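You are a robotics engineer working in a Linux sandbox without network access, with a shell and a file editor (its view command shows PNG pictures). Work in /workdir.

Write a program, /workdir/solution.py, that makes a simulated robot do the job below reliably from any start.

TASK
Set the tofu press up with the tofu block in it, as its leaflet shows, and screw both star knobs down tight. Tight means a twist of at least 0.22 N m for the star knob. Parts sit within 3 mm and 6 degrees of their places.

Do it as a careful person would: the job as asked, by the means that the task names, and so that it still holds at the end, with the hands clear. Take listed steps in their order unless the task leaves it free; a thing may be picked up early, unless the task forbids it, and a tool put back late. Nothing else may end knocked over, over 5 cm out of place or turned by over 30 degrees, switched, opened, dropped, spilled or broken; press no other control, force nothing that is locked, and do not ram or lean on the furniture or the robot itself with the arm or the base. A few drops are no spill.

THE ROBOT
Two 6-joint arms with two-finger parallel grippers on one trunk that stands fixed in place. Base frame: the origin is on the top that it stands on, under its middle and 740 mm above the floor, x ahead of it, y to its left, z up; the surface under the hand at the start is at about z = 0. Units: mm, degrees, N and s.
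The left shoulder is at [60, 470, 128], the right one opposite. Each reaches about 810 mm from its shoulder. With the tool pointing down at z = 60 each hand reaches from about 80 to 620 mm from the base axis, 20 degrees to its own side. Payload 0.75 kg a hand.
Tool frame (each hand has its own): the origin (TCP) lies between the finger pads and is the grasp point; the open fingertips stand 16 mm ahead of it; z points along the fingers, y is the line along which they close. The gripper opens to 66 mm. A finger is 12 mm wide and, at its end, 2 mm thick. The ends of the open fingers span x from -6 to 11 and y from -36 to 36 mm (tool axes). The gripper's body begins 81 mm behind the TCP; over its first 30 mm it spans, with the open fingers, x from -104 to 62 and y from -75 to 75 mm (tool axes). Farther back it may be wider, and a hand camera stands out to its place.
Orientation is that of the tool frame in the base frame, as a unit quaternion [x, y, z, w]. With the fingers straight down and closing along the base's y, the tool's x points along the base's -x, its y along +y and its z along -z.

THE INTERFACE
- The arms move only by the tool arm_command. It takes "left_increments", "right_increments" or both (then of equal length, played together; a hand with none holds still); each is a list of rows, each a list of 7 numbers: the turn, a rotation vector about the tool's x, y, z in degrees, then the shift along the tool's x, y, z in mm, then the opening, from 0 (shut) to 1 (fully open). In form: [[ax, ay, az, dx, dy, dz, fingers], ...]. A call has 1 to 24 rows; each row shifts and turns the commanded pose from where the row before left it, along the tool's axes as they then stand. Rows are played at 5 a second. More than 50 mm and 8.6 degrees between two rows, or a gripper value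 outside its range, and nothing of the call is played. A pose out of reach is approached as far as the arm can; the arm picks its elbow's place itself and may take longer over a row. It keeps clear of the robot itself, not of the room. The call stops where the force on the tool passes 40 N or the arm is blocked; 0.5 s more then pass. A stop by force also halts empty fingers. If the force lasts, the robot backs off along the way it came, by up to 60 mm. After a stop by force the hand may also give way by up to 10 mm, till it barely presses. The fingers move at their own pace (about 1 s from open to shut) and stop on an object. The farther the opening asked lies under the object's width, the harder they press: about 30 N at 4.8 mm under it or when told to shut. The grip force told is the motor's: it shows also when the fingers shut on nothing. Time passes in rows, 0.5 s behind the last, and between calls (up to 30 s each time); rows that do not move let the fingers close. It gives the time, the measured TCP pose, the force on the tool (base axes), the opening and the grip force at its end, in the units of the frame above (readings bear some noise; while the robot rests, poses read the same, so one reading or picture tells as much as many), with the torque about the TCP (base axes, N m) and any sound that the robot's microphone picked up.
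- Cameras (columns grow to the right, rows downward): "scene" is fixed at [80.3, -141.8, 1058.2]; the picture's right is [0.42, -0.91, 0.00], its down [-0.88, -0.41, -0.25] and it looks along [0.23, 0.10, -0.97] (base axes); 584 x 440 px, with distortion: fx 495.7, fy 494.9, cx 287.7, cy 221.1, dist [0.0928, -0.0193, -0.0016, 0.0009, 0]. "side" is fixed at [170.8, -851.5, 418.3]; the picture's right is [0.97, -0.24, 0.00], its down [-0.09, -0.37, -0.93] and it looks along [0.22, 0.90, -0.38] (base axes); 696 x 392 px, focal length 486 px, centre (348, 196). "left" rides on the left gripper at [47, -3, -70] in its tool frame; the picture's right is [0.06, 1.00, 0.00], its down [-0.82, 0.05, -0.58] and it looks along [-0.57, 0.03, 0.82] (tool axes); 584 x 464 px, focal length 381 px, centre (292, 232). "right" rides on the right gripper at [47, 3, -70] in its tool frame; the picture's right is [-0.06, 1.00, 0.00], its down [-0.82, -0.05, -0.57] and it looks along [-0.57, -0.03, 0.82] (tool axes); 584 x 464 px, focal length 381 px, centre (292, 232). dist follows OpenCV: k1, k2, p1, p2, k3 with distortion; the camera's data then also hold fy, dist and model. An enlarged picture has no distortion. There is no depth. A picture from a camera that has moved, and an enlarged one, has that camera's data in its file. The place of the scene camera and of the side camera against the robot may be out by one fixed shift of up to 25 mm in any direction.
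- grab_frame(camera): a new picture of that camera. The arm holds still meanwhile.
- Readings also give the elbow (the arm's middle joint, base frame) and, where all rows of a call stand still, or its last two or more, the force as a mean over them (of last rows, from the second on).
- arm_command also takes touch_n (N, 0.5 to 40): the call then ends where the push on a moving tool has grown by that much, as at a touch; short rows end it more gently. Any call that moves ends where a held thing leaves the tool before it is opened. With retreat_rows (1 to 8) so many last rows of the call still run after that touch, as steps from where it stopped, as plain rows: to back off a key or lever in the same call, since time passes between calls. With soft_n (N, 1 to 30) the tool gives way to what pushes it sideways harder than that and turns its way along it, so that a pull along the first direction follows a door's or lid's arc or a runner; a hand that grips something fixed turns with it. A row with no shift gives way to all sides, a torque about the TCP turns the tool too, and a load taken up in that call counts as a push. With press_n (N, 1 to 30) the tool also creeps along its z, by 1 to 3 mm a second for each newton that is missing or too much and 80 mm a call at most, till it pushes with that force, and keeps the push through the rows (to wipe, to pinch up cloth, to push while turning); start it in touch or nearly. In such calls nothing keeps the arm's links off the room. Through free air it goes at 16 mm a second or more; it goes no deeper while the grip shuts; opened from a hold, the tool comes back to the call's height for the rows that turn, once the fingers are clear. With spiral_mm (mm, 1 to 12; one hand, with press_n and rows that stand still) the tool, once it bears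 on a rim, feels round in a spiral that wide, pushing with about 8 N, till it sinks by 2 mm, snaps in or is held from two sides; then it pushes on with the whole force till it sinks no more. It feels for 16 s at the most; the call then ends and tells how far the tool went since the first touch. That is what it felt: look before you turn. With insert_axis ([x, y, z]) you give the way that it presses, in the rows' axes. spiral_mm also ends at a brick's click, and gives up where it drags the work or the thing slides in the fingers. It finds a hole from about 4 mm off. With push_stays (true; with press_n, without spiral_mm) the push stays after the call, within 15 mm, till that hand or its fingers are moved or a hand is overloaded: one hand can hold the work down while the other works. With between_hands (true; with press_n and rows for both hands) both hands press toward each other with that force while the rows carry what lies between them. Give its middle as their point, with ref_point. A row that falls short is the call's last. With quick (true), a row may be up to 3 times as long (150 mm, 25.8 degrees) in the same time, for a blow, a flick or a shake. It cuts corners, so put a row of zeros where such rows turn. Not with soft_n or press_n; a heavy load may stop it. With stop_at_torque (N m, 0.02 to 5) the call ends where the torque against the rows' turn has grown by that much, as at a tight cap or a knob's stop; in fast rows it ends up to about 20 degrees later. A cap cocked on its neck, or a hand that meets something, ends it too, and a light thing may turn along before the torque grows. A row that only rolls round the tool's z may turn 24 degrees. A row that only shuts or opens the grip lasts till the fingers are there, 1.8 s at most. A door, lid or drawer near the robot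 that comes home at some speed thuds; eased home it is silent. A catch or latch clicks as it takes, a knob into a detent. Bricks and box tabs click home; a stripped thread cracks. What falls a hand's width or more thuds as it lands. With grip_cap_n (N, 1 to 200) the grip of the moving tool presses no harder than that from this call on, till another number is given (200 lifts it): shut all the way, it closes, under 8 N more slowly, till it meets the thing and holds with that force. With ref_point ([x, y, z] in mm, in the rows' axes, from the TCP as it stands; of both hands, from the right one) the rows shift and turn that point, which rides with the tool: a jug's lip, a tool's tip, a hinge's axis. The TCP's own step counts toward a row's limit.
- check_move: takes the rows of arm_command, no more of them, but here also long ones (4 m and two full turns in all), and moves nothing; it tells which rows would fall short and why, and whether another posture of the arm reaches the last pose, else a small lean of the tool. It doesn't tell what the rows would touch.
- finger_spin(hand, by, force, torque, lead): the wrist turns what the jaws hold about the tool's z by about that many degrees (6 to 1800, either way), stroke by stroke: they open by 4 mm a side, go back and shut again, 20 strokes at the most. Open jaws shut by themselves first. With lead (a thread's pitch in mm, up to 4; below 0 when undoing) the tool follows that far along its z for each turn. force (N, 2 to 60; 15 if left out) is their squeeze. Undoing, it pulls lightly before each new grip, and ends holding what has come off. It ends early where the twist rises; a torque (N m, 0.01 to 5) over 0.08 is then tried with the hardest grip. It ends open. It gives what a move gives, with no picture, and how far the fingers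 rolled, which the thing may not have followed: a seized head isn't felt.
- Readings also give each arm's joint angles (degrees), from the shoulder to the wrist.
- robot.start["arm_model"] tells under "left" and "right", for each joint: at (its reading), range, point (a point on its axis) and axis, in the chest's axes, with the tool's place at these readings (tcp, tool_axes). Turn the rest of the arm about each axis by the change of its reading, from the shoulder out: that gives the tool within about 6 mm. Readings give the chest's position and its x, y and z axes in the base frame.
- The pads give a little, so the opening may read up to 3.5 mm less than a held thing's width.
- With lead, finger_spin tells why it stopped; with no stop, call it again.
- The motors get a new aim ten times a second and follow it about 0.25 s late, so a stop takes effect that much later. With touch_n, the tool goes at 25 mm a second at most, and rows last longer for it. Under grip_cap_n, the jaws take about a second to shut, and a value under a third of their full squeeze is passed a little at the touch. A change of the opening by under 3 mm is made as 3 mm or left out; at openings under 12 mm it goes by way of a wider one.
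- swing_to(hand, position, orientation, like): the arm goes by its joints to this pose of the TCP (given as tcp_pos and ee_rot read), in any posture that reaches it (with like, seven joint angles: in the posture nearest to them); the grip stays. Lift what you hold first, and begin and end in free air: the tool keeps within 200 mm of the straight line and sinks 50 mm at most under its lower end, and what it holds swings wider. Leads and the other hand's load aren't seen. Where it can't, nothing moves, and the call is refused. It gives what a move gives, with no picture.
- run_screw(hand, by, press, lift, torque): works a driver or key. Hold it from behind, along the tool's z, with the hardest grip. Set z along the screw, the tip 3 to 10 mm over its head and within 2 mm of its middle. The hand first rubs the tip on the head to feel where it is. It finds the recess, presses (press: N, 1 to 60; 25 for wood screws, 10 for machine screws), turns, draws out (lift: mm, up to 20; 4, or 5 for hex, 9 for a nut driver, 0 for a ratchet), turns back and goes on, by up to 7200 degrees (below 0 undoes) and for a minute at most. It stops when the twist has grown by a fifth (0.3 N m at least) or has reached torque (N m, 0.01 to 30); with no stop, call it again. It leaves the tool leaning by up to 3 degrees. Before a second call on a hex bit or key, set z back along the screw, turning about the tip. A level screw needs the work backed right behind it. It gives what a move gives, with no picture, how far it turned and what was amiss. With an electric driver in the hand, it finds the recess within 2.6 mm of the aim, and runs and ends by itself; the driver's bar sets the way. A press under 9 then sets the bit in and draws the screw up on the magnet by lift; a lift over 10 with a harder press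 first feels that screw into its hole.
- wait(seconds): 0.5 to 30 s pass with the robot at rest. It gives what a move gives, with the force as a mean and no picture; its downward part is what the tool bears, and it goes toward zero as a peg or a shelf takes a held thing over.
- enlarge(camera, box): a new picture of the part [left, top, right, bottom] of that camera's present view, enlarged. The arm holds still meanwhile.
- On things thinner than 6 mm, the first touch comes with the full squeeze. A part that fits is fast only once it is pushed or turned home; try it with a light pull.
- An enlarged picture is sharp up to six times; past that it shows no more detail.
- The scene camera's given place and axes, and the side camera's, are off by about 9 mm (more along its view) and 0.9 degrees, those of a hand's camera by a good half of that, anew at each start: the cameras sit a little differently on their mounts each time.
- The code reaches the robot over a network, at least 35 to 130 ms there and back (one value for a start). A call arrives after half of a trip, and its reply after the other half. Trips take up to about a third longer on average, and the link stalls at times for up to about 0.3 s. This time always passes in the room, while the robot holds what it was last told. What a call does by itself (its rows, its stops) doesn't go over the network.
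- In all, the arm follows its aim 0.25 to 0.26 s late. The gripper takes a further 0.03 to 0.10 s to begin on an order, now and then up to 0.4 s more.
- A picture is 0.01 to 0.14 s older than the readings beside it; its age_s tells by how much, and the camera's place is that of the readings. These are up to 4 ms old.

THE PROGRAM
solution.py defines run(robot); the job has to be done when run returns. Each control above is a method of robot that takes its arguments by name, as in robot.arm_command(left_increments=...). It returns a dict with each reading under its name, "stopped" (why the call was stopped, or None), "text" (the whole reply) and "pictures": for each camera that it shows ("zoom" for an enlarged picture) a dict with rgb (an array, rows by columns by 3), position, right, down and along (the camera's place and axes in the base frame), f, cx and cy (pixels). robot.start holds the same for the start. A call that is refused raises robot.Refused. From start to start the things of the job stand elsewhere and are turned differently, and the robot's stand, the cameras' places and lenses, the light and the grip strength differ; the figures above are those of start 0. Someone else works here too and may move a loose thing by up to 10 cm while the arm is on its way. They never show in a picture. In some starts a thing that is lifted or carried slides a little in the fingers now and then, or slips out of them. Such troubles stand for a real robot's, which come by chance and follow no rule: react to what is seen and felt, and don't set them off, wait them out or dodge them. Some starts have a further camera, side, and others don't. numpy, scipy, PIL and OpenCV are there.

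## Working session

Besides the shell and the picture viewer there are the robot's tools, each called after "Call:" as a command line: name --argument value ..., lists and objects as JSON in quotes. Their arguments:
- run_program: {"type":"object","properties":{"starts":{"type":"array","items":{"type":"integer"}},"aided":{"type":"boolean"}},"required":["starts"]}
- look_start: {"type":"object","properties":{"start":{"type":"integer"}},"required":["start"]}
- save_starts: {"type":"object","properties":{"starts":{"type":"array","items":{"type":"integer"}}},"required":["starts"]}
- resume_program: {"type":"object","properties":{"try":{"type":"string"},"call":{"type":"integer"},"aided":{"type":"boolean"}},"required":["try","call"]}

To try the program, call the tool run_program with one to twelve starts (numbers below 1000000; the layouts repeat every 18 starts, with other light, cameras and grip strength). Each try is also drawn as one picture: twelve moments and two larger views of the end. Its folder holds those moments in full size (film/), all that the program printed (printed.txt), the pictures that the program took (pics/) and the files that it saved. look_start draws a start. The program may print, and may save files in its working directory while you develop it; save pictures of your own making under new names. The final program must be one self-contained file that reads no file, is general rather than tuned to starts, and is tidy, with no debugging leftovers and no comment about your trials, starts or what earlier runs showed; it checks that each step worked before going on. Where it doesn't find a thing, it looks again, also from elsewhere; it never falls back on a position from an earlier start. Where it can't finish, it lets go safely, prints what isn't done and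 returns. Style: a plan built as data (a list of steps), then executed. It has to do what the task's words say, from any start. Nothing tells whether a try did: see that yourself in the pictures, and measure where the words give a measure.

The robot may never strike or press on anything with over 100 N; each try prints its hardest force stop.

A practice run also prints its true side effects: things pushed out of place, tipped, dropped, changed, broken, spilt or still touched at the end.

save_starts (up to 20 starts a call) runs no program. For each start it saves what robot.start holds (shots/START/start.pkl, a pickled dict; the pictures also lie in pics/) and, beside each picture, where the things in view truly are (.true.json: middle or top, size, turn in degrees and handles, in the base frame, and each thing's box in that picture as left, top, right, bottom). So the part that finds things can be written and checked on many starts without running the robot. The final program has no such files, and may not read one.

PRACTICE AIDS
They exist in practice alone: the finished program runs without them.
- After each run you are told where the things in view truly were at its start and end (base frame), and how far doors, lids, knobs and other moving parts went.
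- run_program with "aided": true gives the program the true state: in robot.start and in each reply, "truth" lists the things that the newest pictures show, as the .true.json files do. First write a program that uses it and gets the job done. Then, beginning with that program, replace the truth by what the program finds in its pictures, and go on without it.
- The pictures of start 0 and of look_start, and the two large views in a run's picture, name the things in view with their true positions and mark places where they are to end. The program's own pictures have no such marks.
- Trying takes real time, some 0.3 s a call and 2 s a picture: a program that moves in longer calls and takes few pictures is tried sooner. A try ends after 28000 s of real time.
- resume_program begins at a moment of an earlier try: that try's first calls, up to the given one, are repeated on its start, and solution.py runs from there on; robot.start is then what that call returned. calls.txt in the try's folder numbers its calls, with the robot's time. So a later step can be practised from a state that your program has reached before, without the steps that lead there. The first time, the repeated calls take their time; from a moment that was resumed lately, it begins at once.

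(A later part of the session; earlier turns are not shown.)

```bash
cd /workdir && cat src/d_parts.py src/e_belief.py
```

```text
# ---------------------------------------------------------------- the parts of the press (mm)

BASE_TOP, ROD_AT, ROD_TOP = 20.0, 90.0, 132.5


def base_shape():
    shape = Shape()
    shape.block((224, 140), 7.8, BASE_TOP, corner=2, bevel=2, look=WOOD)
    shape.block((221.5, 137), 0, 7.8, corner=0.5, bevel=0.5, edges="b")
    shape.block((153, 117), BASE_TOP, BASE_TOP + 5, corner=0.4, bevel=0.4, edges="tb", solid=False)
    shape.block((143, 107), BASE_TOP, BASE_TOP + 5, bevel=0.4, edges="tb", hollow=True)
    for side in (1, -1):
        shape.solid((153, 5), BASE_TOP, BASE_TOP + 5, inset=0.3, at=(0, side * 56))
        shape.solid((5, 117), BASE_TOP, BASE_TOP + 5, inset=0.3, at=(side * 74, 0))
        at = (side * ROD_AT, 0)
        shape.lathe([(3.9, BASE_TOP), (3.9, ROD_TOP - 0.9), (3.0, ROD_TOP), (0, ROD_TOP)], at)
        shape.solid((8, 8), BASE_TOP, ROD_TOP - 0.5, 4, 0.3, at)
    return shape


def pan_shape():
    shape = Shape()
    shape.block((140, 104), 0, 22, corner=8, bevel=0.8, look=BRIGHT, edges="t", solid=False)
    shape.block((140, 104), 0, 22, corner=8, bevel=4, look=BRIGHT, edges="bv", solid=False)
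    shape.block((134, 98), 0, 22, corner=5, bevel=0.8, edges="t", hollow=True)
    shape.solid((140, 104), 0, 3, 8, 1.4)
    for side in (1, -1):
        shape.solid((128, 3), 2, 22, inset=0.5, at=(0, side * 50.5))
        shape.solid((3, 92), 2, 22, inset=0.5, at=(side * 68.5, 0))
    return shape


def grid_shape():
    shape = Shape()
    shape.block((128, 88), 0, 8, corner=0.8, bevel=0.8, look=GREEN)
    for side in (1, -1):
        shape.block((4.5, 32), 7, 38, corner=1.5, bevel=1.5, at=(side * 56.6, 0), look=GREEN, edges="tv")
        for gap in range(-3, 4):
            y = gap * 11.44 + side * 2.5
            shape.line((-53, y, 7.2), (53, y, 7.2), Z, -side * Y, 0.8, ANY, weight=0.3)
    return shape


def tofu_shape(width=56.0):
    shape = Shape()
    shape.block((98, width), 0, 42, corner=2.4, bevel=2.4, look=BRIGHT)
    return shape


def board_shape():
    shape = Shape()
    shape.block((216, 80), 0, 14, look=WOOD)
    shape.block((80, 18), 13, 34, corner=2.5, bevel=2.5, edges="tv")
    for side in (1, -1):
        shape.lathe([(9, 14), (5, 14), (5, 0)], (side * ROD_AT, 0))
    return shape


def ring_shape(diameter, height):
    shape, outer = Shape(), diameter / 2
    shape.lathe([(4.5, 0), (outer - 0.6, 0), (outer, 0.6), (outer, height - 0.6), (outer - 0.6, height),
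                 (5.1, height), (4.5, height - 0.6), (4.5, 0)])
    shape.solid((diameter, diameter), 0, height - 0.4, outer, 0.3)
    return shape


def knob_shape():
    shape, angles = Shape(), np.arange(240) * np.pi / 120
    outline = np.array([(17.85 + 2.15 * np.cos(5 * a)) * heading(a) for a in angles])
    normals = np.cross(unit(np.roll(outline, -1, 0) - np.roll(outline, 1, 0)), Z)
    shape.rim(outline, normals, 21.4, 1, 1.8, DARK, 0.5)
    shape.rim(outline, normals, 12, -1, 1.8, DARK, 0.5)
    shape.lathe([(0, 0), (9.85, 0), (9.85, 12)], look=DARK)
    shape.solid((31, 31), 12, 21.4, 15.5, 0.7)
    shape.solid((19.7, 19.7), 0, 12, 9.85, 0.3)
    for lobe in range(5):
        shape.solid((12, 12), 12, 21.4, 6, 0.7, 14 * heading(lobe * 72 * DEG)[:2])
    return shape




def leaflet_shape():
    """The leaning leaflet; its origin is the middle of its lower edge and x points away from the robot."""
    shape, up = Shape(), unit([134, 0, 265])
    front = np.cross(up, Y)
    shape.line((0, -210, 1), (0, 210, 1), front, -up, 0, BRIGHT, spacing=6)
    for side in (1, -1):
        shape.line((0, side * 210, 0), (134, side * 210, 265), unit(front + side * Y * 0.1), unit(side * Y * 0.1 - front), 0,
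                   BRIGHT, spacing=6)
    shape.hull([(x, y, z) for x, z in ((0, 0), (134, 267), (145, 267), (200, 0)) for y in (-212, 212)])
    return shape


def column_shape(*tiers):
    """A part of the robot's stand, from (diameter, height) pairs."""
    shape = Shape()
    for diameter, height in tiers:
        shape.block((diameter, diameter), 0, height, corner=diameter / 2, edges="t")
    return shape


Grip = namedtuple("Grip", "tip facing width cost")
Sign = namedtuple("Sign", "look level outline angles cell area", defaults=[((-80, -620), (740, 660))])
Kind = namedtuple("Kind", "name shape height round sign grips spare foot", defaults=((), 0, 0))


def grips(tips, facings, width, cost=0.0):
    """Ways to grip: where the fingertips go, which way the camera faces, how wide the part is there."""
    return [Grip(np.array(tip, float), facing * DEG, width, cost) for tip in tips for facing in facings]


AROUND = range(0, 360, 30)
HALF_TURN = np.arange(0, 180, 5) * DEG
LOWER_EDGE = np.array([((0, y), (-1, 0)) for y in range(-208, 209, 2)]
                      + [((x, k * 210), (0, k)) for x in range(2, 22) for k in (1, -1)], float).swapaxes(0, 1)
PAN_RIM = np.concatenate([oblong(132, 96), oblong(142, 106) * [[[1]], [[-1]]]], axis=1)
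HOLE = Sign(ANY, 16, circle(4.5), [0.0], 1.2)

LEAFLET = Kind("leaflet", leaflet_shape(), 265, False,
               Sign(BRIGHT, 0, LOWER_EDGE, np.arange(-20, 21, 2) * DEG, 3, ((300, -450), (610, 550))))
BASE = Kind("base", base_shape(), ROD_TOP, False, Sign(WOOD, 15, oblong(226, 142), HALF_TURN, 3))
PAN = Kind("drip pan", pan_shape(), 22, False, Sign(ANY, 22, PAN_RIM, np.arange(0, 180, 3) * DEG, 2),
           grips([(-38, 50.5, 8.5), (-38, -50.5, 8.5)], [0], 3) + grips([(38, 50.5, 8.5), (38, -50.5, 8.5)], [180], 3)
           + grips([(0, 50.5, 8.5), (0, -50.5, 8.5)], (0, 180), 3, 3.0), spare=22)
GRID = Kind("draining grid", grid_shape(), 38, False, Sign(GREEN, 7, oblong(129, 89), HALF_TURN, 3),
            grips([(56.6, 0, 19)], [180], 32) + grips([(-56.6, 0, 19)], [0], 32)
            + grips([(56.6, 0, 19)], [0], 32, 2.0) + grips([(-56.6, 0, 19)], [180], 32, 2.0)
            + grips([(56.6, 0, 21), (-56.6, 0, 21)], (90, 270), 4.5, 2.0)
            + grips([(56.6, 0, 27), (-56.6, 0, 27)], (90, 270), 4.5, 2.6), spare=20)
TOFU = Kind("tofu block", tofu_shape(), 42, False, Sign(BRIGHT, 44, oblong(98, 56), HALF_TURN, 3),
            grips([(0, 0, 15)], (0, 180), 56) + grips([(6, 0, 15), (-6, 0, 15)], (0, 180), 56, 1.5),
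            spare=10, foot=4)
BOARD = Kind("pressing board", board_shape(), 34, False, Sign(WOOD, 8, oblong(218, 83), HALF_TURN, 3),
             grips([(0, 0, 17)], (0, 180), 18) + grips([(15, 0, 17), (-15, 0, 17)], (0, 180), 18, 1.0), spare=22)
COLLAR = Kind("steel collar", ring_shape(30, 8), 8, True, HOLE._replace(level=8), grips([(0, 0, 1.0)], AROUND, 30), 16)
SLEEVE = Kind("spacer sleeve", ring_shape(20, 24), 24, True, HOLE._replace(level=24), grips([(0, 0, 7)], AROUND, 20), 18)
KNOB = Kind("star knob", knob_shape(), 21.4, True, Sign(DARK, 17, circle(18.5), [0.0], 2),
            grips([(0, 0, 8)], range(0, 360, 36), 38.8), 16)
INVENTORY = [LEAFLET, BASE, BOARD, PAN, GRID, TOFU, KNOB, KNOB, COLLAR, COLLAR, SLEEVE, SLEEVE]


# ---------------------------------------------------------------- the gripper (tool frame, mm)

FULL_GAP, FINGERTIP = 66.0, 16.0


def finger_outline(gap):
    """The edges of both fingers that the hand's own camera sees against the room."""
    shape, eye = Shape(), np.array([47.0, 0, -70])
    edges = [((7.9, 2.8, 14.4), (16.0, 18.3, -24), X), ((-1.0, -0.07, 15.9), (5.0, 0.08, 16.2), Z),
             ((-2.85, 0.15, 14.4), (-16.2, 3.74, -24), -Y)]
    for side, (start, end, outward) in itertools.product((1, -1), edges):
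        start, end = ((np.array(p) + Y * gap / 2) * [1, side, 1] for p in (start, end))
        sight = unit(eye - start)
        normal = unit(np.cross(end - start, sight))
        normal *= np.sign(normal @ (outward * [1, side, 1]))
        shape.line(start, end, unit(normal + sight), unit(normal - sight), 0, DARK, spacing=0.3)
    return shape


@functools.lru_cache(None)
def finger_shape(gap, margin=0.0):
    shape = Shape()
    sections = ((FINGERTIP + margin, -3.5, 7.6, 2.2), (-24, -16.5, 17, 18.5), (-48, -27, 28, 23), (-78, -23, 23, 22))
    for side in (1, -1):
        shape.hull([(x, side * (y + gap / 2), z) for z, low, high, thick in sections
                    for x in (low - margin, high + margin) for y in (-margin, thick + margin)])
    return shape


@functools.lru_cache(None)
def hand_shape(gap):
    shape = Shape()
    shape.solids, shape.corners = list(finger_shape(gap).solids), finger_shape(gap).corners
    shape.box((-22, 22), (-76, 76), (-100, -76))
    shape.box((-32, 32), (-76, 76), (-104, -97))
    shape.box((20, 64), (-14, 14), (-97, -69))
    shape.box((-116, -20), (-23, 23), (-140, -94))
    shape.box((-36, 36), (-36, 36), (-235, -100))
    return shape


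# ---------------------------------------------------------------- what is known, and how surely

class Belief:
    """One Kalman filter over the errors of the arms, the cameras and the parts, six numbers to a block."""

    SIZE = 6 * 21

    def __init__(self):
        self.cov, self.correctors = np.zeros((self.SIZE, self.SIZE)), []

    def claim(self, correct, cov):
        block = slice(6 * len(self.correctors), 6 * len(self.correctors) + 6)
        self.correctors.append(correct)
        self.cov[block, block] = cov
        return block

    def loosen(self, block, cov, keep=1.0):
        self.cov[block] *= keep
        self.cov[:, block] *= keep
        self.cov[block, block] += cov

    def update(self, jacobian, fit):
        gain = self.cov @ jacobian.T @ np.linalg.inv(fit.prior)
        change = gain @ step_between(fit.expected, fit.pose)
        self.cov += np.diag((0.04 * change) ** 2) - gain @ (fit.prior - fit.cov) @ gain.T
        self.cov = (self.cov + self.cov.T) / 2
        for correct, step in zip(self.correctors, change.reshape(-1, 6)):
            correct(step)


class Node:
    """A part or a camera whose pose is estimated. It rides on its parent, where it has one."""

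    def __init__(self, belief, local, cov, parent=None, shape=None):
        self.belief, self.local, self.parent, self.shape = belief, local, parent, shape
        self.block = belief.claim(self.correct, cov)

    @property
    def pose(self):
        return self.local if self.parent is None else self.parent.pose @ self.local

    def correct(self, step):
        self.local = moved(self.local, step)

    def parent_axes(self):
        return np.eye(6) if self.parent is None else np.kron(np.eye(2), self.parent.pose[:3, :3])

    def jacobian(self, at):
        """How the errors turn this node and shift the point of it that lies at the given place."""
        out = np.zeros((6, Belief.SIZE)) if self.parent is None else self.parent.jacobian(at)
        out[:, self.block] += lever(at - self.pose[:3, 3]) @ self.parent_axes()
        return out

    def put(self, pose, cov, parent=None):
        """Forgets what was known and starts from this pose; cov is given in world axes."""
        self.parent = parent
        self.local = pose if parent is None else inverse(parent.pose) @ pose
        self.belief.loosen(self.block, self.parent_axes().T @ cov @ self.parent_axes(), keep=0)

    def loosen(self, cov):
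        self.belief.loosen(self.block, self.parent_axes().T @ cov @ self.parent_axes())

    def fit(self, views, others=(), near=None):
        """Matches the shape to views that one camera took from one place."""
        eye, pose = views[0].eye, self.pose
        jacobian = self.jacobian(pose[:3, 3]) - eye.jacobian(pose[:3, 3])
        seen = np.vstack([Outline(view, self, others, 20).points for view in views])
        middle = seen.mean(0) if len(seen) else pose[:3, 3]
        sight = middle - eye.pose[:3, 3]
        noise = spread(0.12, 0.12, 0.08, 0.08)
        noise[3:, 3:] += np.outer(sight, sight) * 0.003 ** 2
        carry = lever(pose[:3, 3] - middle)
        prior = jacobian @ self.belief.cov @ jacobian.T + carry @ noise @ carry.T
        fit = Fit(self.shape, pose, prior, views, others, near=near)
        fit.accept = lambda: self.belief.update(jacobian, fit)
        return fit


class Part(Node):
    """One of the things of the job; found says whether its pose is known at all."""

    def __init__(self, belief, kind):
        super().__init__(belief, np.eye(4), np.zeros((6, 6)), shape=kind.shape)
        self.kind, self.name, self.found = kind, kind.name, False

    def outline_points(self):
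        return apply(self.pose, self.shape.cloud)


class Posture:
    """Where an arm's joints lie when its tool has a given pose."""

    UPPER, FORE, HAND = 305.8, 300.0, 200.0

    def __init__(self, shoulder, tool):
        self.shoulder, self.tool = shoulder, tool
        along = tool[:3, 2]
        self.wrist = tool[:3, 3] - self.HAND * along
        line = self.wrist - shoulder
        self.span, self.bearing = norm(line), float(np.arctan2(line[1], line[0]))
        sideways = heading(self.bearing + np.pi / 2)
        part = (self.UPPER ** 2 - self.FORE ** 2 + self.span ** 2) / (2 * self.span)
        rise = np.sqrt(max(self.UPPER ** 2 - part ** 2, 0))
        self.elbow = shoulder + (part * line + rise * np.cross(line, sideways)) / self.span
        fore = unit(self.wrist - self.elbow)
        hinge = unit(np.cross(fore, along))
        hinge = hinge if hinge @ sideways >= 0 else -hinge
        self.twist = float(np.arctan2(np.cross(sideways, hinge) @ fore, sideways @ hinge))
        self.pitch = float(np.arctan2(np.cross(fore, along) @ hinge, fore @ along))
        self.roll = float(np.arctan2(np.cross(hinge, tool[:3, 1]) @ along, hinge @ tool[:3, 1]))
        self.axes = np.array([Z, sideways, sideways, fore, hinge, along])
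        self.points = np.array([shoulder, shoulder, self.elbow, self.wrist, self.wrist, self.wrist])

    def bent(self, angles):
        """The tool's pose with each joint turned by so much more."""
        pose = self.tool
        for vector, point in zip((self.axes * angles[:, None])[::-1], self.points[::-1]):
            pose = turned_about(pose, vector, point)
        return pose

    def jacobian(self, at):
        return np.vstack([self.axes.T, np.cross(self.axes, at - self.points).T])

    def strain(self):
        """Under 1 where the joints have room to spare; grows toward their limits."""
        outward = (self.wrist - self.shoulder) @ heading(self.bearing)
        return max((self.span - 520) / 76, (260 - self.span) / 90, (170 - outward) / 90, abs(self.roll) / (165 * DEG),
                   abs(self.twist) / (80 * DEG), abs(self.pitch - 69 * DEG) / (52 * DEG), abs(self.bearing) / (135 * DEG))

    def links(self):
        """Points along the arm's links."""
        along = np.linspace(0, 1, 7)[:, None]
        return np.vstack([self.shoulder + along * (self.elbow - self.shoulder), self.elbow + along * (self.wrist - self.elbow),
                          self.wrist + along[:5] * (self.tool[:3, 3] - self.wrist)])


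class Arm:
    """An arm whose joints truly stand off their readings, by a fixed offset and a slack that changes as it moves."""

    OFFSET = np.diag(np.square([1.3, 1.0, 2.5, 2.5, 2.5, 2.5]) * DEG ** 2)
    SLACK = np.diag(np.square([0.07, 0.07, 0.1, 0.15, 0.2, 0.15]) * DEG ** 2)

    def __init__(self, belief, name, start):
        self.belief, self.name = belief, name
        self.side = 1 if name == "left" else -1
        self.shoulder = np.array(start["chest position"], float) + start["arm_model"][name]["point"][1]
        self.offset, self.slack, self.read = np.zeros(6), np.zeros(6), None
        self.offset_block = belief.claim(lambda step: self.correct(step, 0), self.OFFSET)
        self.slack_block = belief.claim(lambda step: self.correct(0, step), self.SLACK)
        self.take_in(start)
        mount = inverse(self.read) @ camera_pose(start["pictures"][name])
        self.camera = Node(belief, mount, spread(0.45, 0.45, 4.5, 4.5), self)
        picture = start["pictures"][name]
        self.optics = (float(picture["f"]), np.array([picture["cx"], picture["cy"]]), 2 * np.array([picture["cx"], picture["cy"]]))
        self.fingers = Node(belief, np.eye(4), spread(0.3, 0.3, 0.5, 0.5), self, finger_outline(FULL_GAP))
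        self.opening, self.held, self.grip, self.held_gap = FULL_GAP, None, None, 0.0

    def correct(self, offset, slack):
        self.offset, self.slack = self.offset + offset, self.slack + slack
        self.pose = Posture(self.shoulder, self.read).bent(self.offset + self.slack)
        self.posture = Posture(self.shoulder, self.pose)

    def jacobian(self, at):
        out = np.zeros((6, Belief.SIZE))
        out[:, self.offset_block] = out[:, self.slack_block] = self.posture.jacobian(at)
        return out

    def take_in(self, reply):
        read = frame(Rotation.from_quat(reply[self.name + "_ee_rot"]).as_matrix(), reply[self.name + "_tcp_pos"])
        step = np.zeros(6) if self.read is None else step_between(self.read, read)
        keep = np.exp(-norm(step[3:]) / 350 - norm(step[:3]) / (80 * DEG))
        self.belief.loosen(self.slack_block, (1 - keep ** 2) * self.SLACK, keep)
        self.read, self.gap = read, float(reply[self.name + "_finger_gap"])
        self.force = np.array(reply[self.name + "_contact_force"], float)
        self.twist = float(np.array(reply[self.name + "_ft_torque"]) @ read[:3, 2])
        self.correct(0, (keep - 1) * self.slack)

    def release(self):
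        """Ends the hold, and gives the part that was held."""
        part, self.held = self.held, None
        part.put(part.pose, spread(0.7, 1.5, 1.5, 1.0))
        part.shape = part.kind.shape
        return part

    def reading_for(self, pose):
        """What the tool reads when it truly has this pose."""
        return Posture(self.shoulder, pose).bent(-self.offset - self.slack)
```

```bash
cd /workdir && cat src/f_rig.py src/g_survey.py
```

```text
# ---------------------------------------------------------------- moving and looking

WALL_BEHIND_LEAFLET = 205.0
OWN_BERTH = 14.0  # mm; the robot keeps about this far from its own body
BEARING = 9.0  # N upward on the tool: clearly more than the joints' friction shows


class Setback(Exception):
    """A step did not work out and may be tried again."""


class Rig:
    """The robot with its two arms and its cameras, and the things that stand in their way."""

    def __init__(self, robot):
        self.robot, self.belief = robot, Belief()
        self.arms = [Arm(self.belief, name, robot.start) for name in ("left", "right")]
        self.scene = Node(self.belief, camera_pose(robot.start["pictures"]["scene"]), spread(1.0, 1.0, 12, 14))
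        self.inventory = [Part(self.belief, kind) for kind in INVENTORY]
        self.leaflet, self.base, self.board = self.inventory[:3]
        self.stand = None  # where the base stood at first
        self.fixtures = [Body(column_shape((108, 50), (84, 110)), np.eye(4)),
                         Body(column_shape((56, 700)), frame(turn(-Y * 17 * DEG), Z * 100))]
        self.fixtures += [Body(column_shape((216, 14), (135, 90)), flat(*arm.shoulder[:2])) for arm in self.arms]

    @property
    def parts(self):
        return [part for part in self.inventory if part.found and (self.base.found or part.parent is not self.base)]

    def other(self, arm):
        return self.arms[arm is self.arms[0]]

    def call(self, control, **arguments):
        try:
            reply = getattr(self.robot, control)(**arguments)
        except self.robot.Refused as refusal:
            raise Setback("the robot refused a move: " + str(refusal)) from refusal
        for arm in self.arms:
            arm.take_in(reply)
        return reply

    def play(self, arm, rows, **options):
        for first in range(0, len(rows), 24):
            reply = self.call("arm_command", **{arm.name + "_increments": rows[first:first + 24]}, **options)
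            if arm.held and (arm.gap < max(0.8, arm.held_gap - 4) or "left the tool" in (reply["stopped"] or "")):
                self.note("  LOST", arm.held.name, arm.pose[:3, 3], arm.gap, reply["stopped"], reply.get("sound"))
                part = arm.release()
                part.found = False
                raise Setback("the " + part.name + " slipped out of the fingers")
            if reply["stopped"]:
                break
        return reply

    def row(self, arm, start=np.eye(4), end=np.eye(4)):
        step = inverse(start) @ end
        return [*map(float, turn_of(step[:3, :3]) / DEG), *map(float, step[:3, 3]), arm.opening / FULL_GAP]

    def follow(self, arm, poses, stride=35.0, **options):
        """Moves the tool through true poses, in rows of at most stride mm."""
        rows, last = [], arm.read
        for goal in map(arm.reading_for, poses):
            start, step = last, step_between(last, goal)
            count = int(max(norm(step[3:]) / stride, norm(step[:3]) / (8 * DEG))) + 1
            for k in range(1, count + 1):
                now = moved(start, step * k / count)
                rows.append(self.row(arm, last, now))
                last = now
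        return self.play(arm, rows, **options)

    def settle(self, arm, goal, within=1.0, rounds=8):
        """Works off what sag and friction leave between the tool and its goal, unless the tool bears on something."""
        for gain in [1.0] + [0.7] * (rounds - 1):
            step = step_between(arm.pose, goal)
            if arm.force[2] > BEARING or (norm(step[3:5]) < within and abs(step[5]) < within + 1
                                          and norm(step[:3]) < (0.3 + 0.4 * within) * DEG):
                break
            self.follow(arm, [moved(arm.pose, gain * step)], stride=10)

    def pressing(self, arm, force):
        """The options with which a call keeps pushing straight down."""
        return {"press_n": force, "insert_axis": [float(v) for v in -arm.pose[2, :3]]}

    def set_fingers(self, arm, gap, **options):
        arm.opening = float(np.clip(gap, 0, FULL_GAP))
        return self.play(arm, [self.row(arm)] * 3, **options)

    # ---- looking

    def view(self, camera, box=None):
        """A picture from the scene camera or from an arm's, whole or of a part of it."""
        name, eye = ("scene", camera) if camera is self.scene else (camera.name, camera.camera)
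        if box is None:
            return View(self.robot.grab_frame(camera=name)["pictures"][name], eye)
        return View(self.robot.enlarge(camera=name, box=box)["pictures"]["zoom"], eye)

    def close_up(self, camera, whole, points, margin=25):
        """An enlarged picture of the points, or the whole one where that gains little."""
        pixels = whole.project(points)
        pixels = pixels[whole.inside(pixels, -30)]
        if not len(pixels):
            return whole
        low, high = (pixels.min(0) - margin).clip(0), np.minimum(pixels.max(0) + margin, whole.size)
        share = max(((high - low) / whole.size).max(), 0.2)
        if share > 0.75:
            return whole
        size = np.round(share * whole.size)
        corner = ((low + high - size) / 2).clip(0, whole.size - size)
        return self.view(camera, [int(v) for v in (*corner, *(corner + size))])

    def screens(self, part, eye):
        """Everything that may hide the part from this camera."""
        hands = [Body(finger_shape(round(arm.gap), 1.5) if eye is arm.camera else hand_shape(round(arm.gap)), arm.pose)
                 for arm in self.arms]
        return hands + [Body(p.shape, p.pose) for p in self.parts if p is not part]

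    def shows(self, part, view):
        """Whether enough of the part should be in the view to measure it."""
        return len(Outline(view, part, self.screens(part, view.eye))) >= 25

    def observe(self, part, view, least=0.55, near=None):
        """Matches the part to the view and, where it agrees well enough, learns from it."""
        fit = part.fit([view], self.screens(part, view.eye), near)
        good = fit.share >= least and fit.count >= 15 and fit.surprise < 40
        self.trace(part, view, fit, good)
        if good:
            fit.accept()
        return good

    def doubt(self, part, eye):
        """How many mm the part may be off, as the camera sees it."""
        at = part.pose[:3, 3]
        jacobian = (part.jacobian(at) - eye.jacobian(at))[3:]
        return float(np.sqrt(np.trace(jacobian @ self.belief.cov @ jacobian.T)))

    def look(self, camera, part, whole=None, least=0.55):
        """Measures the part in an enlarged picture; where its place is uncertain, in the whole picture first."""
        whole = whole or self.view(camera)
        doubt = self.doubt(part, whole.eye)
        if doubt > 7 and not self.observe(part, whole, least):
            return False
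        return self.observe(part, self.close_up(camera, whole, part.outline_points(), 12 + 5 * min(doubt, 7)), least)

    def viewpoint(self, arm, target, facing, elevation, distance):
        """The tool pose from which the hand's camera sees the target a little beyond the fingertips."""
        rot = pointing_down(facing, 66 * DEG - elevation)
        eye = target - distance * (np.cos(elevation) * heading(facing) - np.sin(elevation) * Z)
        return frame(rot, eye - rot @ arm.camera.local[:3, 3])

    # ---- keeping clear

    def room(self, arm, pose, gap=None, ignore=(), load=None, alone=False):
        """How far the arm, and a load given in the tool frame, keep from everything with the tool at this pose."""
        hand = Body(hand_shape(round(arm.opening if gap is None else gap)), pose)
        links = Posture(arm.shoulder, pose).links()
        movers = [hand] if load is None else [hand, Body(load.shape, pose @ load.pose)]
        least = min(30.0, apply(pose, hand.shape.cloud[hand.shape.cloud[:, 2] < 0])[:, 2].min())
        for thing in self.parts + self.fixtures:
            if thing is not arm.held and thing not in ignore:
                body, berth = Body(thing.shape, thing.pose), OWN_BERTH * (thing in self.fixtures)
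                least = min(least, *(clearance(mover, body, 30 + berth) - berth for mover in movers),
                            body.shape.distance(apply(inverse(body.pose), links[5:14]), 75) - 45)
        if self.leaflet.found:
            least = min(least, WALL_BEHIND_LEAFLET - apply(inverse(self.leaflet.pose) @ pose, hand.shape.cloud)[:, 0].max())
        if alone:
            return least
        other = self.other(arm)
        apart = np.linalg.norm(links[:, None] - other.posture.links(), axis=2).min()
        return min(least, apart - 110, clearance(hand, Body(hand_shape(round(other.gap)), other.pose), 45) - 15)

    def within_reach(self, arm, pose):
        """The pose, with the fingers leaning outward as far as is needed to reach it."""
        for _ in range(30):
            posture = Posture(arm.shoulder, pose)
            if posture.span < 592 and posture.pitch < 116 * DEG:
                break
            pose = turned_about(pose, -posture.axes[1] * 2 * DEG, pose[:3, 3])
        return pose

    def sweep(self, arm, start, end, curved):
        """Poses from start to end along which the wrist rolls evenly, so that it stays off its stops."""
        first, last = Posture(arm.shoulder, start), Posture(arm.shoulder, end)
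        a, b = start[:3, 3] - arm.shoulder, end[:3, 3] - arm.shoulder
        count = int(max(norm(b - a) / 30, abs(last.roll - first.roll) / (14 * DEG),
                        norm(end[:3, 2] - start[:3, 2]) / (7 * DEG))) + 1
        poses = []
        for share in np.arange(1, count) / count:
            point = a + share * (b - a)
            if curved:
                point[:2] = unit(point[:2]) * (norm(a[:2]) + share * (norm(b[:2]) - norm(a[:2])))
            along = unit(start[:3, 2] + share * (end[:3, 2] - start[:3, 2]))
            across = unit(np.cross(along, start[:3, 0]))
            pose = self.within_reach(arm, frame(np.column_stack([np.cross(across, along), across, along]), arm.shoulder + point))
            roll = first.roll + share * (last.roll - first.roll)
            poses.append(pose @ frame(turn(Z * (roll - Posture(arm.shoulder, pose).roll))))
        return poses + [end]

    def route(self, arm, goal):
        """The lowest way up, across and down to the goal that keeps clear of everything."""
        start, load = arm.pose, arm.held and Body(arm.held.shape, arm.held.local)
        margin = min(22.0, *(self.room(arm, pose, load=load) - 2 for pose in (start, goal)))
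        floor, best = max(start[2, 3], goal[2, 3]), (-np.inf, None)
        for height, curved in itertools.product((0, 130, 170, 205, 240, 290, 340), (False, True)):
            if 0 < height < floor + 10:
                continue
            corners = [start, *(self.within_reach(arm, shifted(p, Z * (height - p[2, 3]))) for p in (start, goal) if height), goal]
            poses = [p for a, b in zip(corners, corners[1:]) for p in self.sweep(arm, a, b, curved)]
            spare = np.inf
            for pose in poses[:-1]:
                away = min(norm(pose[:2, 3] - end[:2, 3]) for end in (start, goal))
                spare = min(spare, self.room(arm, pose, load=load) - min(22.0, margin + 0.4 * away),
                            100 * (1.08 - Posture(arm.shoulder, pose).strain()))
                if spare < best[0]:
                    break
            if spare >= 0:
                return poses
            best = max(best, (spare, poses), key=lambda entry: entry[0])
        if best[0] < -14:
            self.note("NOWAY", best[0], start[:3, 3], goal[:3, 3], [(round(self.room(arm, p, load=load)), round(Posture(arm.shoulder, p).strain(), 2)) for p in best[1]])
            raise Setback("there is no clear way for the " + arm.name + " arm")
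        return best[1]

    def travel(self, arm, goal, within=3.0):
        reply = self.follow(arm, self.route(arm, goal), stride=22.0 if arm.held else 40.0)
        if reply["stopped"]:
            raise Setback("the " + arm.name + " arm was stopped: " + reply["stopped"])
        self.settle(arm, goal, within)

    def rise(self, arm, height):
        self.follow(arm, [self.within_reach(arm, shifted(arm.pose, Z * height * k / 3)) for k in (1, 2, 3)], stride=10)

    def park(self, arm):
        pose = frame(pointing_down(arm.side * 16 * DEG), arm.shoulder + (170, arm.side * 50, 172))
        if norm(arm.pose[:3, 3] - pose[:3, 3]) > 40:
            self.travel(arm, pose, within=25)

    def viewpoints(self, arm, target, facing, swings, elevations, distances, room=20):
        """The poses, out of those tried, from which the arm can freely look at the target."""
        for swing, elevation, distance in itertools.product(swings, elevations, distances):
            pose = self.viewpoint(arm, target, facing + swing * DEG, elevation * DEG, distance)
            if Posture(arm.shoulder, pose).strain() < 1 and self.room(arm, pose, FULL_GAP) > room:
                yield pose

    def vantage(self, arm, parts, target):
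        """The pose from which the arm's camera would best measure all of these parts, if there is one."""
        options = []
        for pose in self.viewpoints(arm, target, bearing(arm.shoulder, target), range(-100, 101, 25), (22, 36, 50), (270, 340), 26):
            lens = Lens(Body(None, pose @ arm.camera.local), *arm.optics)
            hands = [Body(finger_shape(round(FULL_GAP), 1.5), pose), Body(hand_shape(round(self.other(arm).gap)), self.other(arm).pose)]
            blur = sum(Outline(lens, part, hands + [p for p in self.parts if p is not part], 12).blur(90) for part in parts)
            options.append((blur + 0.3 * max(0, Posture(arm.shoulder, pose).strain()) ** 4, pose))
        return cheapest(options, (0, None))[1]


# ---------------------------------------------------------------- finding the parts

class Surveyor(Rig):
    def wake(self):
        """Finds each hand's camera by its fingertips, takes the arms out of sight, and learns where everything is."""
        for arm in self.arms:
            self.follow(arm, [self.within_reach(arm, shifted(arm.pose, Z * max(5.0, 270 - arm.pose[2, 3])))])
        for arm in self.arms:
            self.park(arm)
            for _ in range(3):
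                fit = arm.fingers.fit([self.view(arm)])
                if fit.share > 0.7:
                    fit.accept()
                    break
                self.follow(arm, [arm.pose @ frame(turn(Z * 50 * DEG))])
        self.survey()
        if not self.base.found:
            raise Setback("the base is nowhere to be seen")
        for arm in self.arms:
            self.calibrate(arm)
        self.stand = self.base.pose

    def calibrate(self, arm):
        """Learns the arm's errors from views of the base from several sides."""
        target, seen = self.base.pose[:3, 3] + Z * 30, 0
        for swing, elevation in ((0, 60), (75, 68), (-75, 68), (0, 38), (0, 80), (40, 50), (-40, 50), (120, 75), (-120, 75)):
            poses = self.viewpoints(arm, target, bearing(arm.shoulder, target), [swing], [elevation], (350, 310, 400), 28)
            for pose in itertools.islice(poses, seen < 5):
                self.travel(arm, pose, within=12)
                seen += self.look(arm, self.base)
        self.park(arm)
        if seen < 2:
            raise Setback("the " + arm.name + " hand does not see the base")

    def missing(self):
        return [part for part in self.inventory if not part.found]

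    def survey(self, from_above=True):
        """Looks for all that is missing: from above, and then from the hands."""
        if from_above:
            self.find(self.scene)
        for (x, y), arm in itertools.product(((300, 250), (130, 140), (380, 40), (480, 300), (110, 290), (300, 460)), self.arms):
            if not self.missing():
                break
            target = np.array([x, arm.side * y, 0.0])
            poses = self.viewpoints(arm, target, bearing(arm.shoulder, target), (0, 40, -40, 80, -80), (70, 82, 58), (400, 350))
            for pose in itertools.islice(poses, 1):
                self.travel(arm, pose, within=15)
                self.find(arm)
                self.park(arm)

    def review(self, parts):
        """Looks from above whether these parts still lie where they did, and finds those that do not."""
        whole = self.view(self.scene)
        for part in parts:
            part.loosen(spread(0, 0.5, 1.5, 0))
        unseen = {part: part.pose for part in parts if not self.look(self.scene, part, whole, least=0.5)}
        for part in unseen:
            part.found = False
        self.find(self.scene)
        for part, pose in unseen.items():
            if not part.found:
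                part.put(pose, spread(0.5, 3, 5, 1))
                part.found = True
        self.survey(from_above=False)

    def find(self, camera):
        whole = self.view(camera)
        tiles = functools.cache(lambda: self.tiles(camera, whole))
        for kind in {id(part.kind): part.kind for part in self.missing()}.values():
            views = tiles() if kind.round else [whole]
            found = sorted((s for view in views for s in sightings(view, *kind.sign, count=10 if kind.round else 20)),
                           key=lambda sighting: -sighting[0])
            tried = []
            for score, pose in found:
                wanted = [part for part in self.missing() if part.kind is kind]
                if not wanted or score < 0.25 or len(tried) == (8 if kind.round else 3):
                    break
                if not self.taken(pose[:3, 3], whole.eye) and all(norm(pose[:3, 3] - p) > 12 for p in tried):
                    tried.append(pose[:3, 3])
                    self.note("  candidate", kind.name, round(score, 2), pose[:2, 3], round(yaw_of(pose) / DEG))
                    self.verify(camera, whole, wanted[0], pose)

    def tiles(self, camera, whole):
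        """Enlarged pictures that together cover the camera's view."""
        count = 3 if camera is self.scene else 2
        size = np.round(whole.size * 1.15 / count)
        corners = itertools.product(*(np.linspace(0, room, count) for room in whole.size - size))
        return [self.view(camera, [int(v) for v in (*corner, *(corner + size))]) for corner in corners]

    def taken(self, point, eye):
        """Whether what shows at this point of the table belongs to something already known."""
        for thing in self.parts + self.fixtures:
            back = inverse(thing.pose)
            low, high = thing.shape.bounds
            local = apply(back, point)
            if np.all((local[:2] > low[:2] - 4) & (local[:2] < high[:2] + 4)):
                return True
            if thing in self.parts and hidden(local[None], apply(back, eye.pose[:3, 3]), thing.shape.solids)[0]:
                return True
        return False

    def verify(self, camera, whole, part, pose):
        """Takes a sighting for the part if the part's whole shape matches an enlarged picture of it."""
        kind = part.kind
        pose = flat(*pose[:2, 3], yaw_of(pose), kind.foot)
        if kind is BASE and self.base.pose[:3, 0] @ pose[:3, 0] < 0:
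            pose = pose @ flat(0, 0, np.pi)
        view = self.close_up(camera, whole, apply(pose, kind.shape.cloud), 14)
        for angle in (0, 24, 48) if kind is KNOB else (0,):
            part.put(pose @ flat(0, 0, angle * DEG), spread(2, 10, 40, 25) if kind is LEAFLET else spread(0.05, 10, 40, 0.5 + kind.foot / 2))
            near = spread(0.3, 8 if kind is KNOB else 2, 2 if kind.round else 4, 1.5)
            part.found = True
            part.found = self.observe(part, view, 0.4 if kind is LEAFLET else 0.6, near)
            if part.found:
                part.loosen(spread(0, 0.5, 2, 0))
                return
```

```bash
cd /workdir && cat src/h_handler.py
```

```text
# ---------------------------------------------------------------- taking and carrying parts

Hold = namedtuple("Hold", "cost arm grip local")
NO_HOLD = Hold(np.inf, None, None, None)
LIFT = 40.0
NO_CAP, GENTLE_CAPS = 200, (6.0, 6.6, 7.2, 7.8, 8.4)  # N; the gripper's friction takes about 2 N of it


def tool_in_part(grip, lean):
    """Pose of the tool in the part's frame; the lower corner of a leaning fingertip stays at the grip's height."""
    rot = pointing_down(grip.facing, lean)
    dip = max(-7.6 * rot[2, 0], 3.5 * rot[2, 0])
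    return frame(rot, grip.tip + Z * dip - rot @ [0.5, 0, FINGERTIP] + heading(grip.facing) * 4 * np.tan(lean))


class Handler(Surveyor):
    def __init__(self, robot):
        super().__init__(robot)
        self.misses = []

    # ---- choosing how to hold a part

    def effort(self, arm, poses):
        """What it costs the arm to take these poses; infinite beyond its joints' reach."""
        postures = [Posture(arm.shoulder, pose) for pose in poses]
        strain = max(posture.strain() for posture in postures)
        if strain > 1.05:
            return np.inf
        return 2 * max(strain, 0) ** 4 + 100 * max(strain - 0.98, 0) + 0.15 * postures[0].roll ** 2

    def crowding(self, arm, poses, gap, part):
        room = min(self.room(arm, pose, gap, [part], alone=True) for pose in poses)
        return np.inf if room < -1 else 3 * max(0.0, 1 - room / 16) ** 2 + 1.5 * max(0.0, 3.5 - room)

    def best_landing(self, arm, part, grip, local, seat, rise):
        """The best of the ways in which a part held like this can stand on the seat, as (cost, pose of the part)."""
        options = []
        for angle in range(0, 360, 15) if part.kind.round else (0, 180):
            turned = seat @ flat(0, 0, angle * DEG)
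            poses = [shifted(turned @ local, Z * height) for height in (8 if part.kind is COLLAR else 0, rise)]
            options.append((self.effort(arm, poses), turned, poses))
        best = (np.inf, None)
        for effort, turned, poses in sorted(options, key=lambda option: option[0]):
            if effort < best[0]:
                best = cheapest([best, (effort + self.crowding(arm, poses, grip.width + 8, part), turned)])
        return best

    def best_hold(self, part, seat, rise, arms=None, pose=None):
        """The cheapest way to take the part from where it is, or from the given pose, and to put it on the seat."""
        pose, options = part.pose if pose is None else pose, []
        for arm, grip, lean in itertools.product(arms or self.arms, part.kind.grips, range(-30, 37, 6)):
            local = tool_in_part(grip, lean * DEG)
            poses = [pose @ local, shifted(pose @ local, Z * LIFT)]
            cost = grip.cost + (abs(lean) / 16) ** 1.5 * (1 if lean > 0 else 1.3) + self.effort(arm, poses)
            cost += 2 * sum(miss is part and norm(step_between(tool, poses[0])[:3]) < 35 * DEG for miss, tool in self.misses)
            options.append((cost, arm, grip, lean, local, poses))
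        best, landed = NO_HOLD, {}
        for cost, arm, grip, lean, local, poses in sorted(options, key=lambda option: option[0]):
            if cost >= best.cost:
                break
            key = (arm, lean, part.kind.round or id(grip))
            if key not in landed:
                landed[key] = self.best_landing(arm, part, grip, local, seat, rise)[0]
            cost += landed[key]
            if cost < best.cost:
                cost += self.crowding(arm, poses, min(FULL_GAP, grip.width + part.kind.spare), part)
            best = cheapest([best, Hold(cost, arm, grip, local)])
        return best

    def free_spots(self, part):
        """Poses on the table at which the part would stand well clear of everything else."""
        others = [Body(thing.shape, thing.pose) for thing in self.parts + self.fixtures if thing is not part]
        yaws = [0] if part.kind.round else range(0, 180, 45)
        spots = [flat(x, y, yaw * DEG) for x in range(110, 500, 30) for y in range(-300, 280, 30) for yaw in yaws]
        spots = [spot for spot in spots if not self.taken(spot[:3, 3], self.scene)]
        return (spot for spot in sorted(spots, key=lambda s: max(norm(s[:2, 3] - a.shoulder[:2]) for a in self.arms))
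                if all(clearance(Body(part.shape, spot), other, 30) >= 30 for other in others))

    def best_relay(self, part, seat, rise, worth):
        """A free spot to which one hand can bring the part for a better hold, as (hold for bringing it, spot)."""
        best = (worth, NO_HOLD, None)
        for spot in itertools.islice(self.free_spots(part), 14):
            cost = self.best_hold(part, seat, rise, pose=spot).cost
            if cost < best[0]:
                first = self.best_hold(part, spot, LIFT)
                best = cheapest([best, (cost + 0.4 * first.cost, first, spot)])
        return best[1:]

    # ---- taking a part

    def inspect(self, arm, part, facing):
        """Looks at the part from some way off, and from another side where the first look fails."""
        target, size = apply(part.pose, Z * part.kind.height / 2), norm(np.subtract(*part.shape.bounds))
        for swings in ((0, 40, -40), (90, -90, 135, -135, 180)):
            poses = self.viewpoints(arm, target, facing, swings, (62, 48, 78, 36), (200 + 0.6 * size, 280 + 0.6 * size))
            for pose in itertools.islice(poses, 1):
                self.travel(arm, pose, within=12)
                if self.look(arm, part):
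                    return True
        return False

    def steer(self, arm, goal, heights):
        """Comes straight down by stages, so that each one works off the error of the last."""
        for height in heights:
            reply = self.follow(arm, [shifted(goal(), Z * height)], stride=7)
            if reply["stopped"] or (height > 5 and arm.force[2] > BEARING + 6):
                raise Setback("the " + arm.name + " hand met something on its way down")

    def play_in_grip(self, arm, slide):
        """How far the held part may have moved between the pads, as a covariance; slide is in mm and degrees."""
        carry = lever(arm.held.pose[:3, 3] - arm.pose[:3, 3]) @ np.kron(np.eye(2), arm.pose[:3, :3])
        sizes = np.array([0.3 * DEG, DEG, 0.3 * DEG, 1, 0.15, 1]) * slide
        return carry @ np.diag(sizes ** 2) @ carry.T

    def shut_on(self, arm, part, grip):
        """Shuts the fingers and, where they meet the part's width, lets the part ride on the hand."""
        soft = part.kind is TOFU
        for cap in GENTLE_CAPS if soft else [NO_CAP]:
            self.set_fingers(arm, 0, grip_cap_n=cap)
            if not soft or np.mean([self.play(arm, [self.row(arm)] * rows)[arm.name + "_grip_force"] for rows in (3, 1)]) > 5.1:
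                break
        self.note("  grip", part.name, arm.gap, cap, (inverse(arm.pose) @ part.pose)[:3, 3], arm.force)
        if not max(0.8, grip.width - (15 if soft else 5)) < arm.gap < grip.width + 2.5:
            self.leave(arm, grip.width + part.kind.spare)
            raise Setback("the fingers missed the " + part.name)
        arm.held, arm.grip, arm.held_gap = part, grip, arm.gap
        if soft:
            part.shape = tofu_shape(arm.gap + 0.3)

    def take(self, part, hold):
        arm, kind = hold.arm, part.kind

        def goal():
            return part.pose @ hold.local

        above = kind.height - hold.grip.tip[2]
        self.misses.append((part, goal()))
        self.travel(arm, shifted(goal(), Z * (above + 25)))
        part.loosen(spread(0, 0.5, 1.0, 0))
        if not self.look(arm, part):
            raise Setback("the " + part.name + " is not where it was")
        self.set_fingers(arm, hold.grip.width + kind.spare)
        self.settle(arm, shifted(goal(), Z * (above + 8)), within=1.5, rounds=4)
        self.steer(arm, goal, [height for height in (22, 14, 8, 4, 1) if height < above + 4])
        self.settle(arm, goal(), within=1.0, rounds=6)
        if norm(arm.pose[:3, 3] - goal()[:3, 3]) > 4.5:
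            raise Setback("the " + arm.name + " hand does not get down to the " + part.name)
        self.shut_on(arm, part, hold.grip)
        self.misses.pop()
        local = inverse(arm.pose) @ part.pose
        local[1, 3] = inverse(hold.local)[1, 3]
        part.put(arm.pose @ local, spread(1.5, 8 if kind is KNOB else 1.5, 1.0, 1.0), arm)
        self.rise(arm, LIFT)
        self.clear_press(arm)
        self.check_load(arm)

    def clear_press(self, arm):
        """Draws the hand straight up until it and its load are over the rods, where they are at the press."""
        for _ in range(12):
            points = arm.held.outline_points() if arm.held else apply(arm.pose, [(0, 0, FINGERTIP)])
            local = apply(inverse(self.base.pose), points)
            inside = np.all(np.abs(local[:, :2]) < (112, 70), axis=1)
            if not inside.any() or local[:, 2].min() > ROD_TOP + 8:
                break
            self.rise(arm, 15)

    def check_load(self, arm, wholes=None):
        """Measures how the part now sits in the fingers; wholes gives a picture for each camera that is to look."""
        part = arm.held
        views = [self.close_up(camera, whole, part.outline_points(), 45)
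                 for camera, whole in (wholes or {arm: self.view(arm)}).items()]
        for slide, enough in ((1.2, all), (6, any)):
            part.loosen(self.play_in_grip(arm, slide))
            if enough([self.observe(part, view, near=self.play_in_grip(arm, slide + 4)) for view in views]):
                self.note("  load", (inverse(arm.pose) @ part.pose)[:3, 3], round(tilt_of(part.pose) / DEG, 1), arm.gap)
                return
        raise Setback("the " + part.name + " has shifted in the fingers")

    def fetch(self, parts, seat, rise):
        """Gets one of the parts into a hand that can put it on the seat, by way of the table if need be."""
        for _ in range(3):
            _, hold, part = cheapest((hold.cost, hold, part) for part in parts for hold in [self.best_hold(part, seat, rise)])
            goal = (seat, rise)
            if hold.cost > (3.5 if part.kind.round else 5.5):
                for each in sorted(parts, key=lambda each: norm(each.pose[:3, 3] - seat[:3, 3])):
                    first, spot = self.best_relay(each, seat, rise, hold.cost - 1.0)
                    if first.arm:
                        hold, part, goal = first, each, (spot, LIFT)
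                        break
            if not hold.arm:
                break
            self.park(self.other(hold.arm))
            if not self.inspect(hold.arm, part, yaw_of(part.pose) + hold.grip.facing):
                part.found = False
                raise Setback("the " + part.name + " is not where it was")
            hold = self.best_hold(part, *goal, arms=[hold.arm])
            if hold.arm:
                self.note("hold", part.name, hold.arm.name, round(hold.cost, 2), hold.grip.tip, hold.grip.facing / DEG, "lean", round(-np.arcsin(hold.local[2, 0]) / DEG), "" if goal[0] is seat else ("relay", goal[0][:2, 3]))
                self.take(part, hold)
                if goal[0] is seat:
                    return hold.arm
                self.put_down(hold.arm, goal[0])
        raise Setback("no hand can take the " + parts[0].name + " to its place")

    # ---- setting a part down

    def bring(self, arm, seat, rise):
        """Carries the held part over its seat; gives a function for the tool pose that would seat it."""
        part = arm.held
        _, turned = self.best_landing(arm, part, arm.grip, inverse(part.local), seat(), rise)
        if turned is None:
            raise Setback("the " + part.name + " sits awkwardly in the fingers")
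        twist, closing = inverse(seat()) @ turned, (turned @ inverse(part.local))[:3, 1]

        def goal():
            pose = seat() @ twist @ inverse(part.local)
            if part.kind.round:
                pose = turned_about(pose, Z * np.cross(pose[:3, 1], closing)[2], seat()[:3, 3])
            return pose

        self.travel(arm, shifted(goal(), Z * rise))
        return goal

    def lower(self, arm, goal, depth, give=3.0):
        """Lets the tool down in small steps to this height over the goal, or until the held part bears."""
        lag = 0.0
        while lag < 18 and arm.force[2] < BEARING:
            step = step_between(arm.pose, goal())
            if -step[5] < depth + 0.5 or (-step[5] < 1.2 and lag > give):
                break
            sideways = step[3:5] * max(0.0, 1 - 0.6 / (norm(step[3:5]) + 1e-6))
            before = arm.pose[2, 3]
            self.follow(arm, [moved(arm.pose, np.r_[0.5 * step[:3], sideways, -2.0])], stride=2)
            lag = max(0.0, lag + 2 - (before - arm.pose[2, 3]))
            self.note("  down", arm.pose[:3, 3] - goal()[:3, 3], arm.force, round(lag, 1))

    def touch_down(self, arm, goal, depth=-2.0):
        self.settle(arm, shifted(goal(), Z * 3), within=1.0, rounds=6)
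        self.lower(arm, goal, depth)

    def leave(self, arm, gap):
        """Opens the fingers a little, draws the hand up, and then opens them fully."""
        if arm.held:
            arm.release()
        self.set_fingers(arm, gap)
        self.rise(arm, 45)
        self.set_fingers(arm, FULL_GAP, grip_cap_n=NO_CAP)

    def put_down(self, arm, spot):
        part, goal = arm.held, self.bring(arm, lambda: spot, LIFT)
        self.check_load(arm)
        self.steer(arm, goal, (20, 9, 4))
        self.touch_down(arm, goal)
        self.leave(arm, arm.grip.width + 12)
        part.put(flat(*part.pose[:2, 3], yaw_of(part.pose), spot[2, 3]), spread(0.3, 3, 4, 0.5))

    def unload(self, arm):
        """Sets whatever the hand holds down on a free spot, by feel."""
        part = arm.held
        _, spot = cheapest((self.best_landing(arm, part, arm.grip, inverse(part.local), spot, LIFT)[0], spot)
                           for spot in itertools.islice(Handler.free_spots(self, part), 40))
        goal = self.bring(arm, lambda: spot, LIFT)
        self.steer(arm, goal, [22])
        self.lower(arm, goal, -2)
        self.leave(arm, arm.grip.width + 12)
        part.loosen(spread(1, 5, 6, 3))
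```

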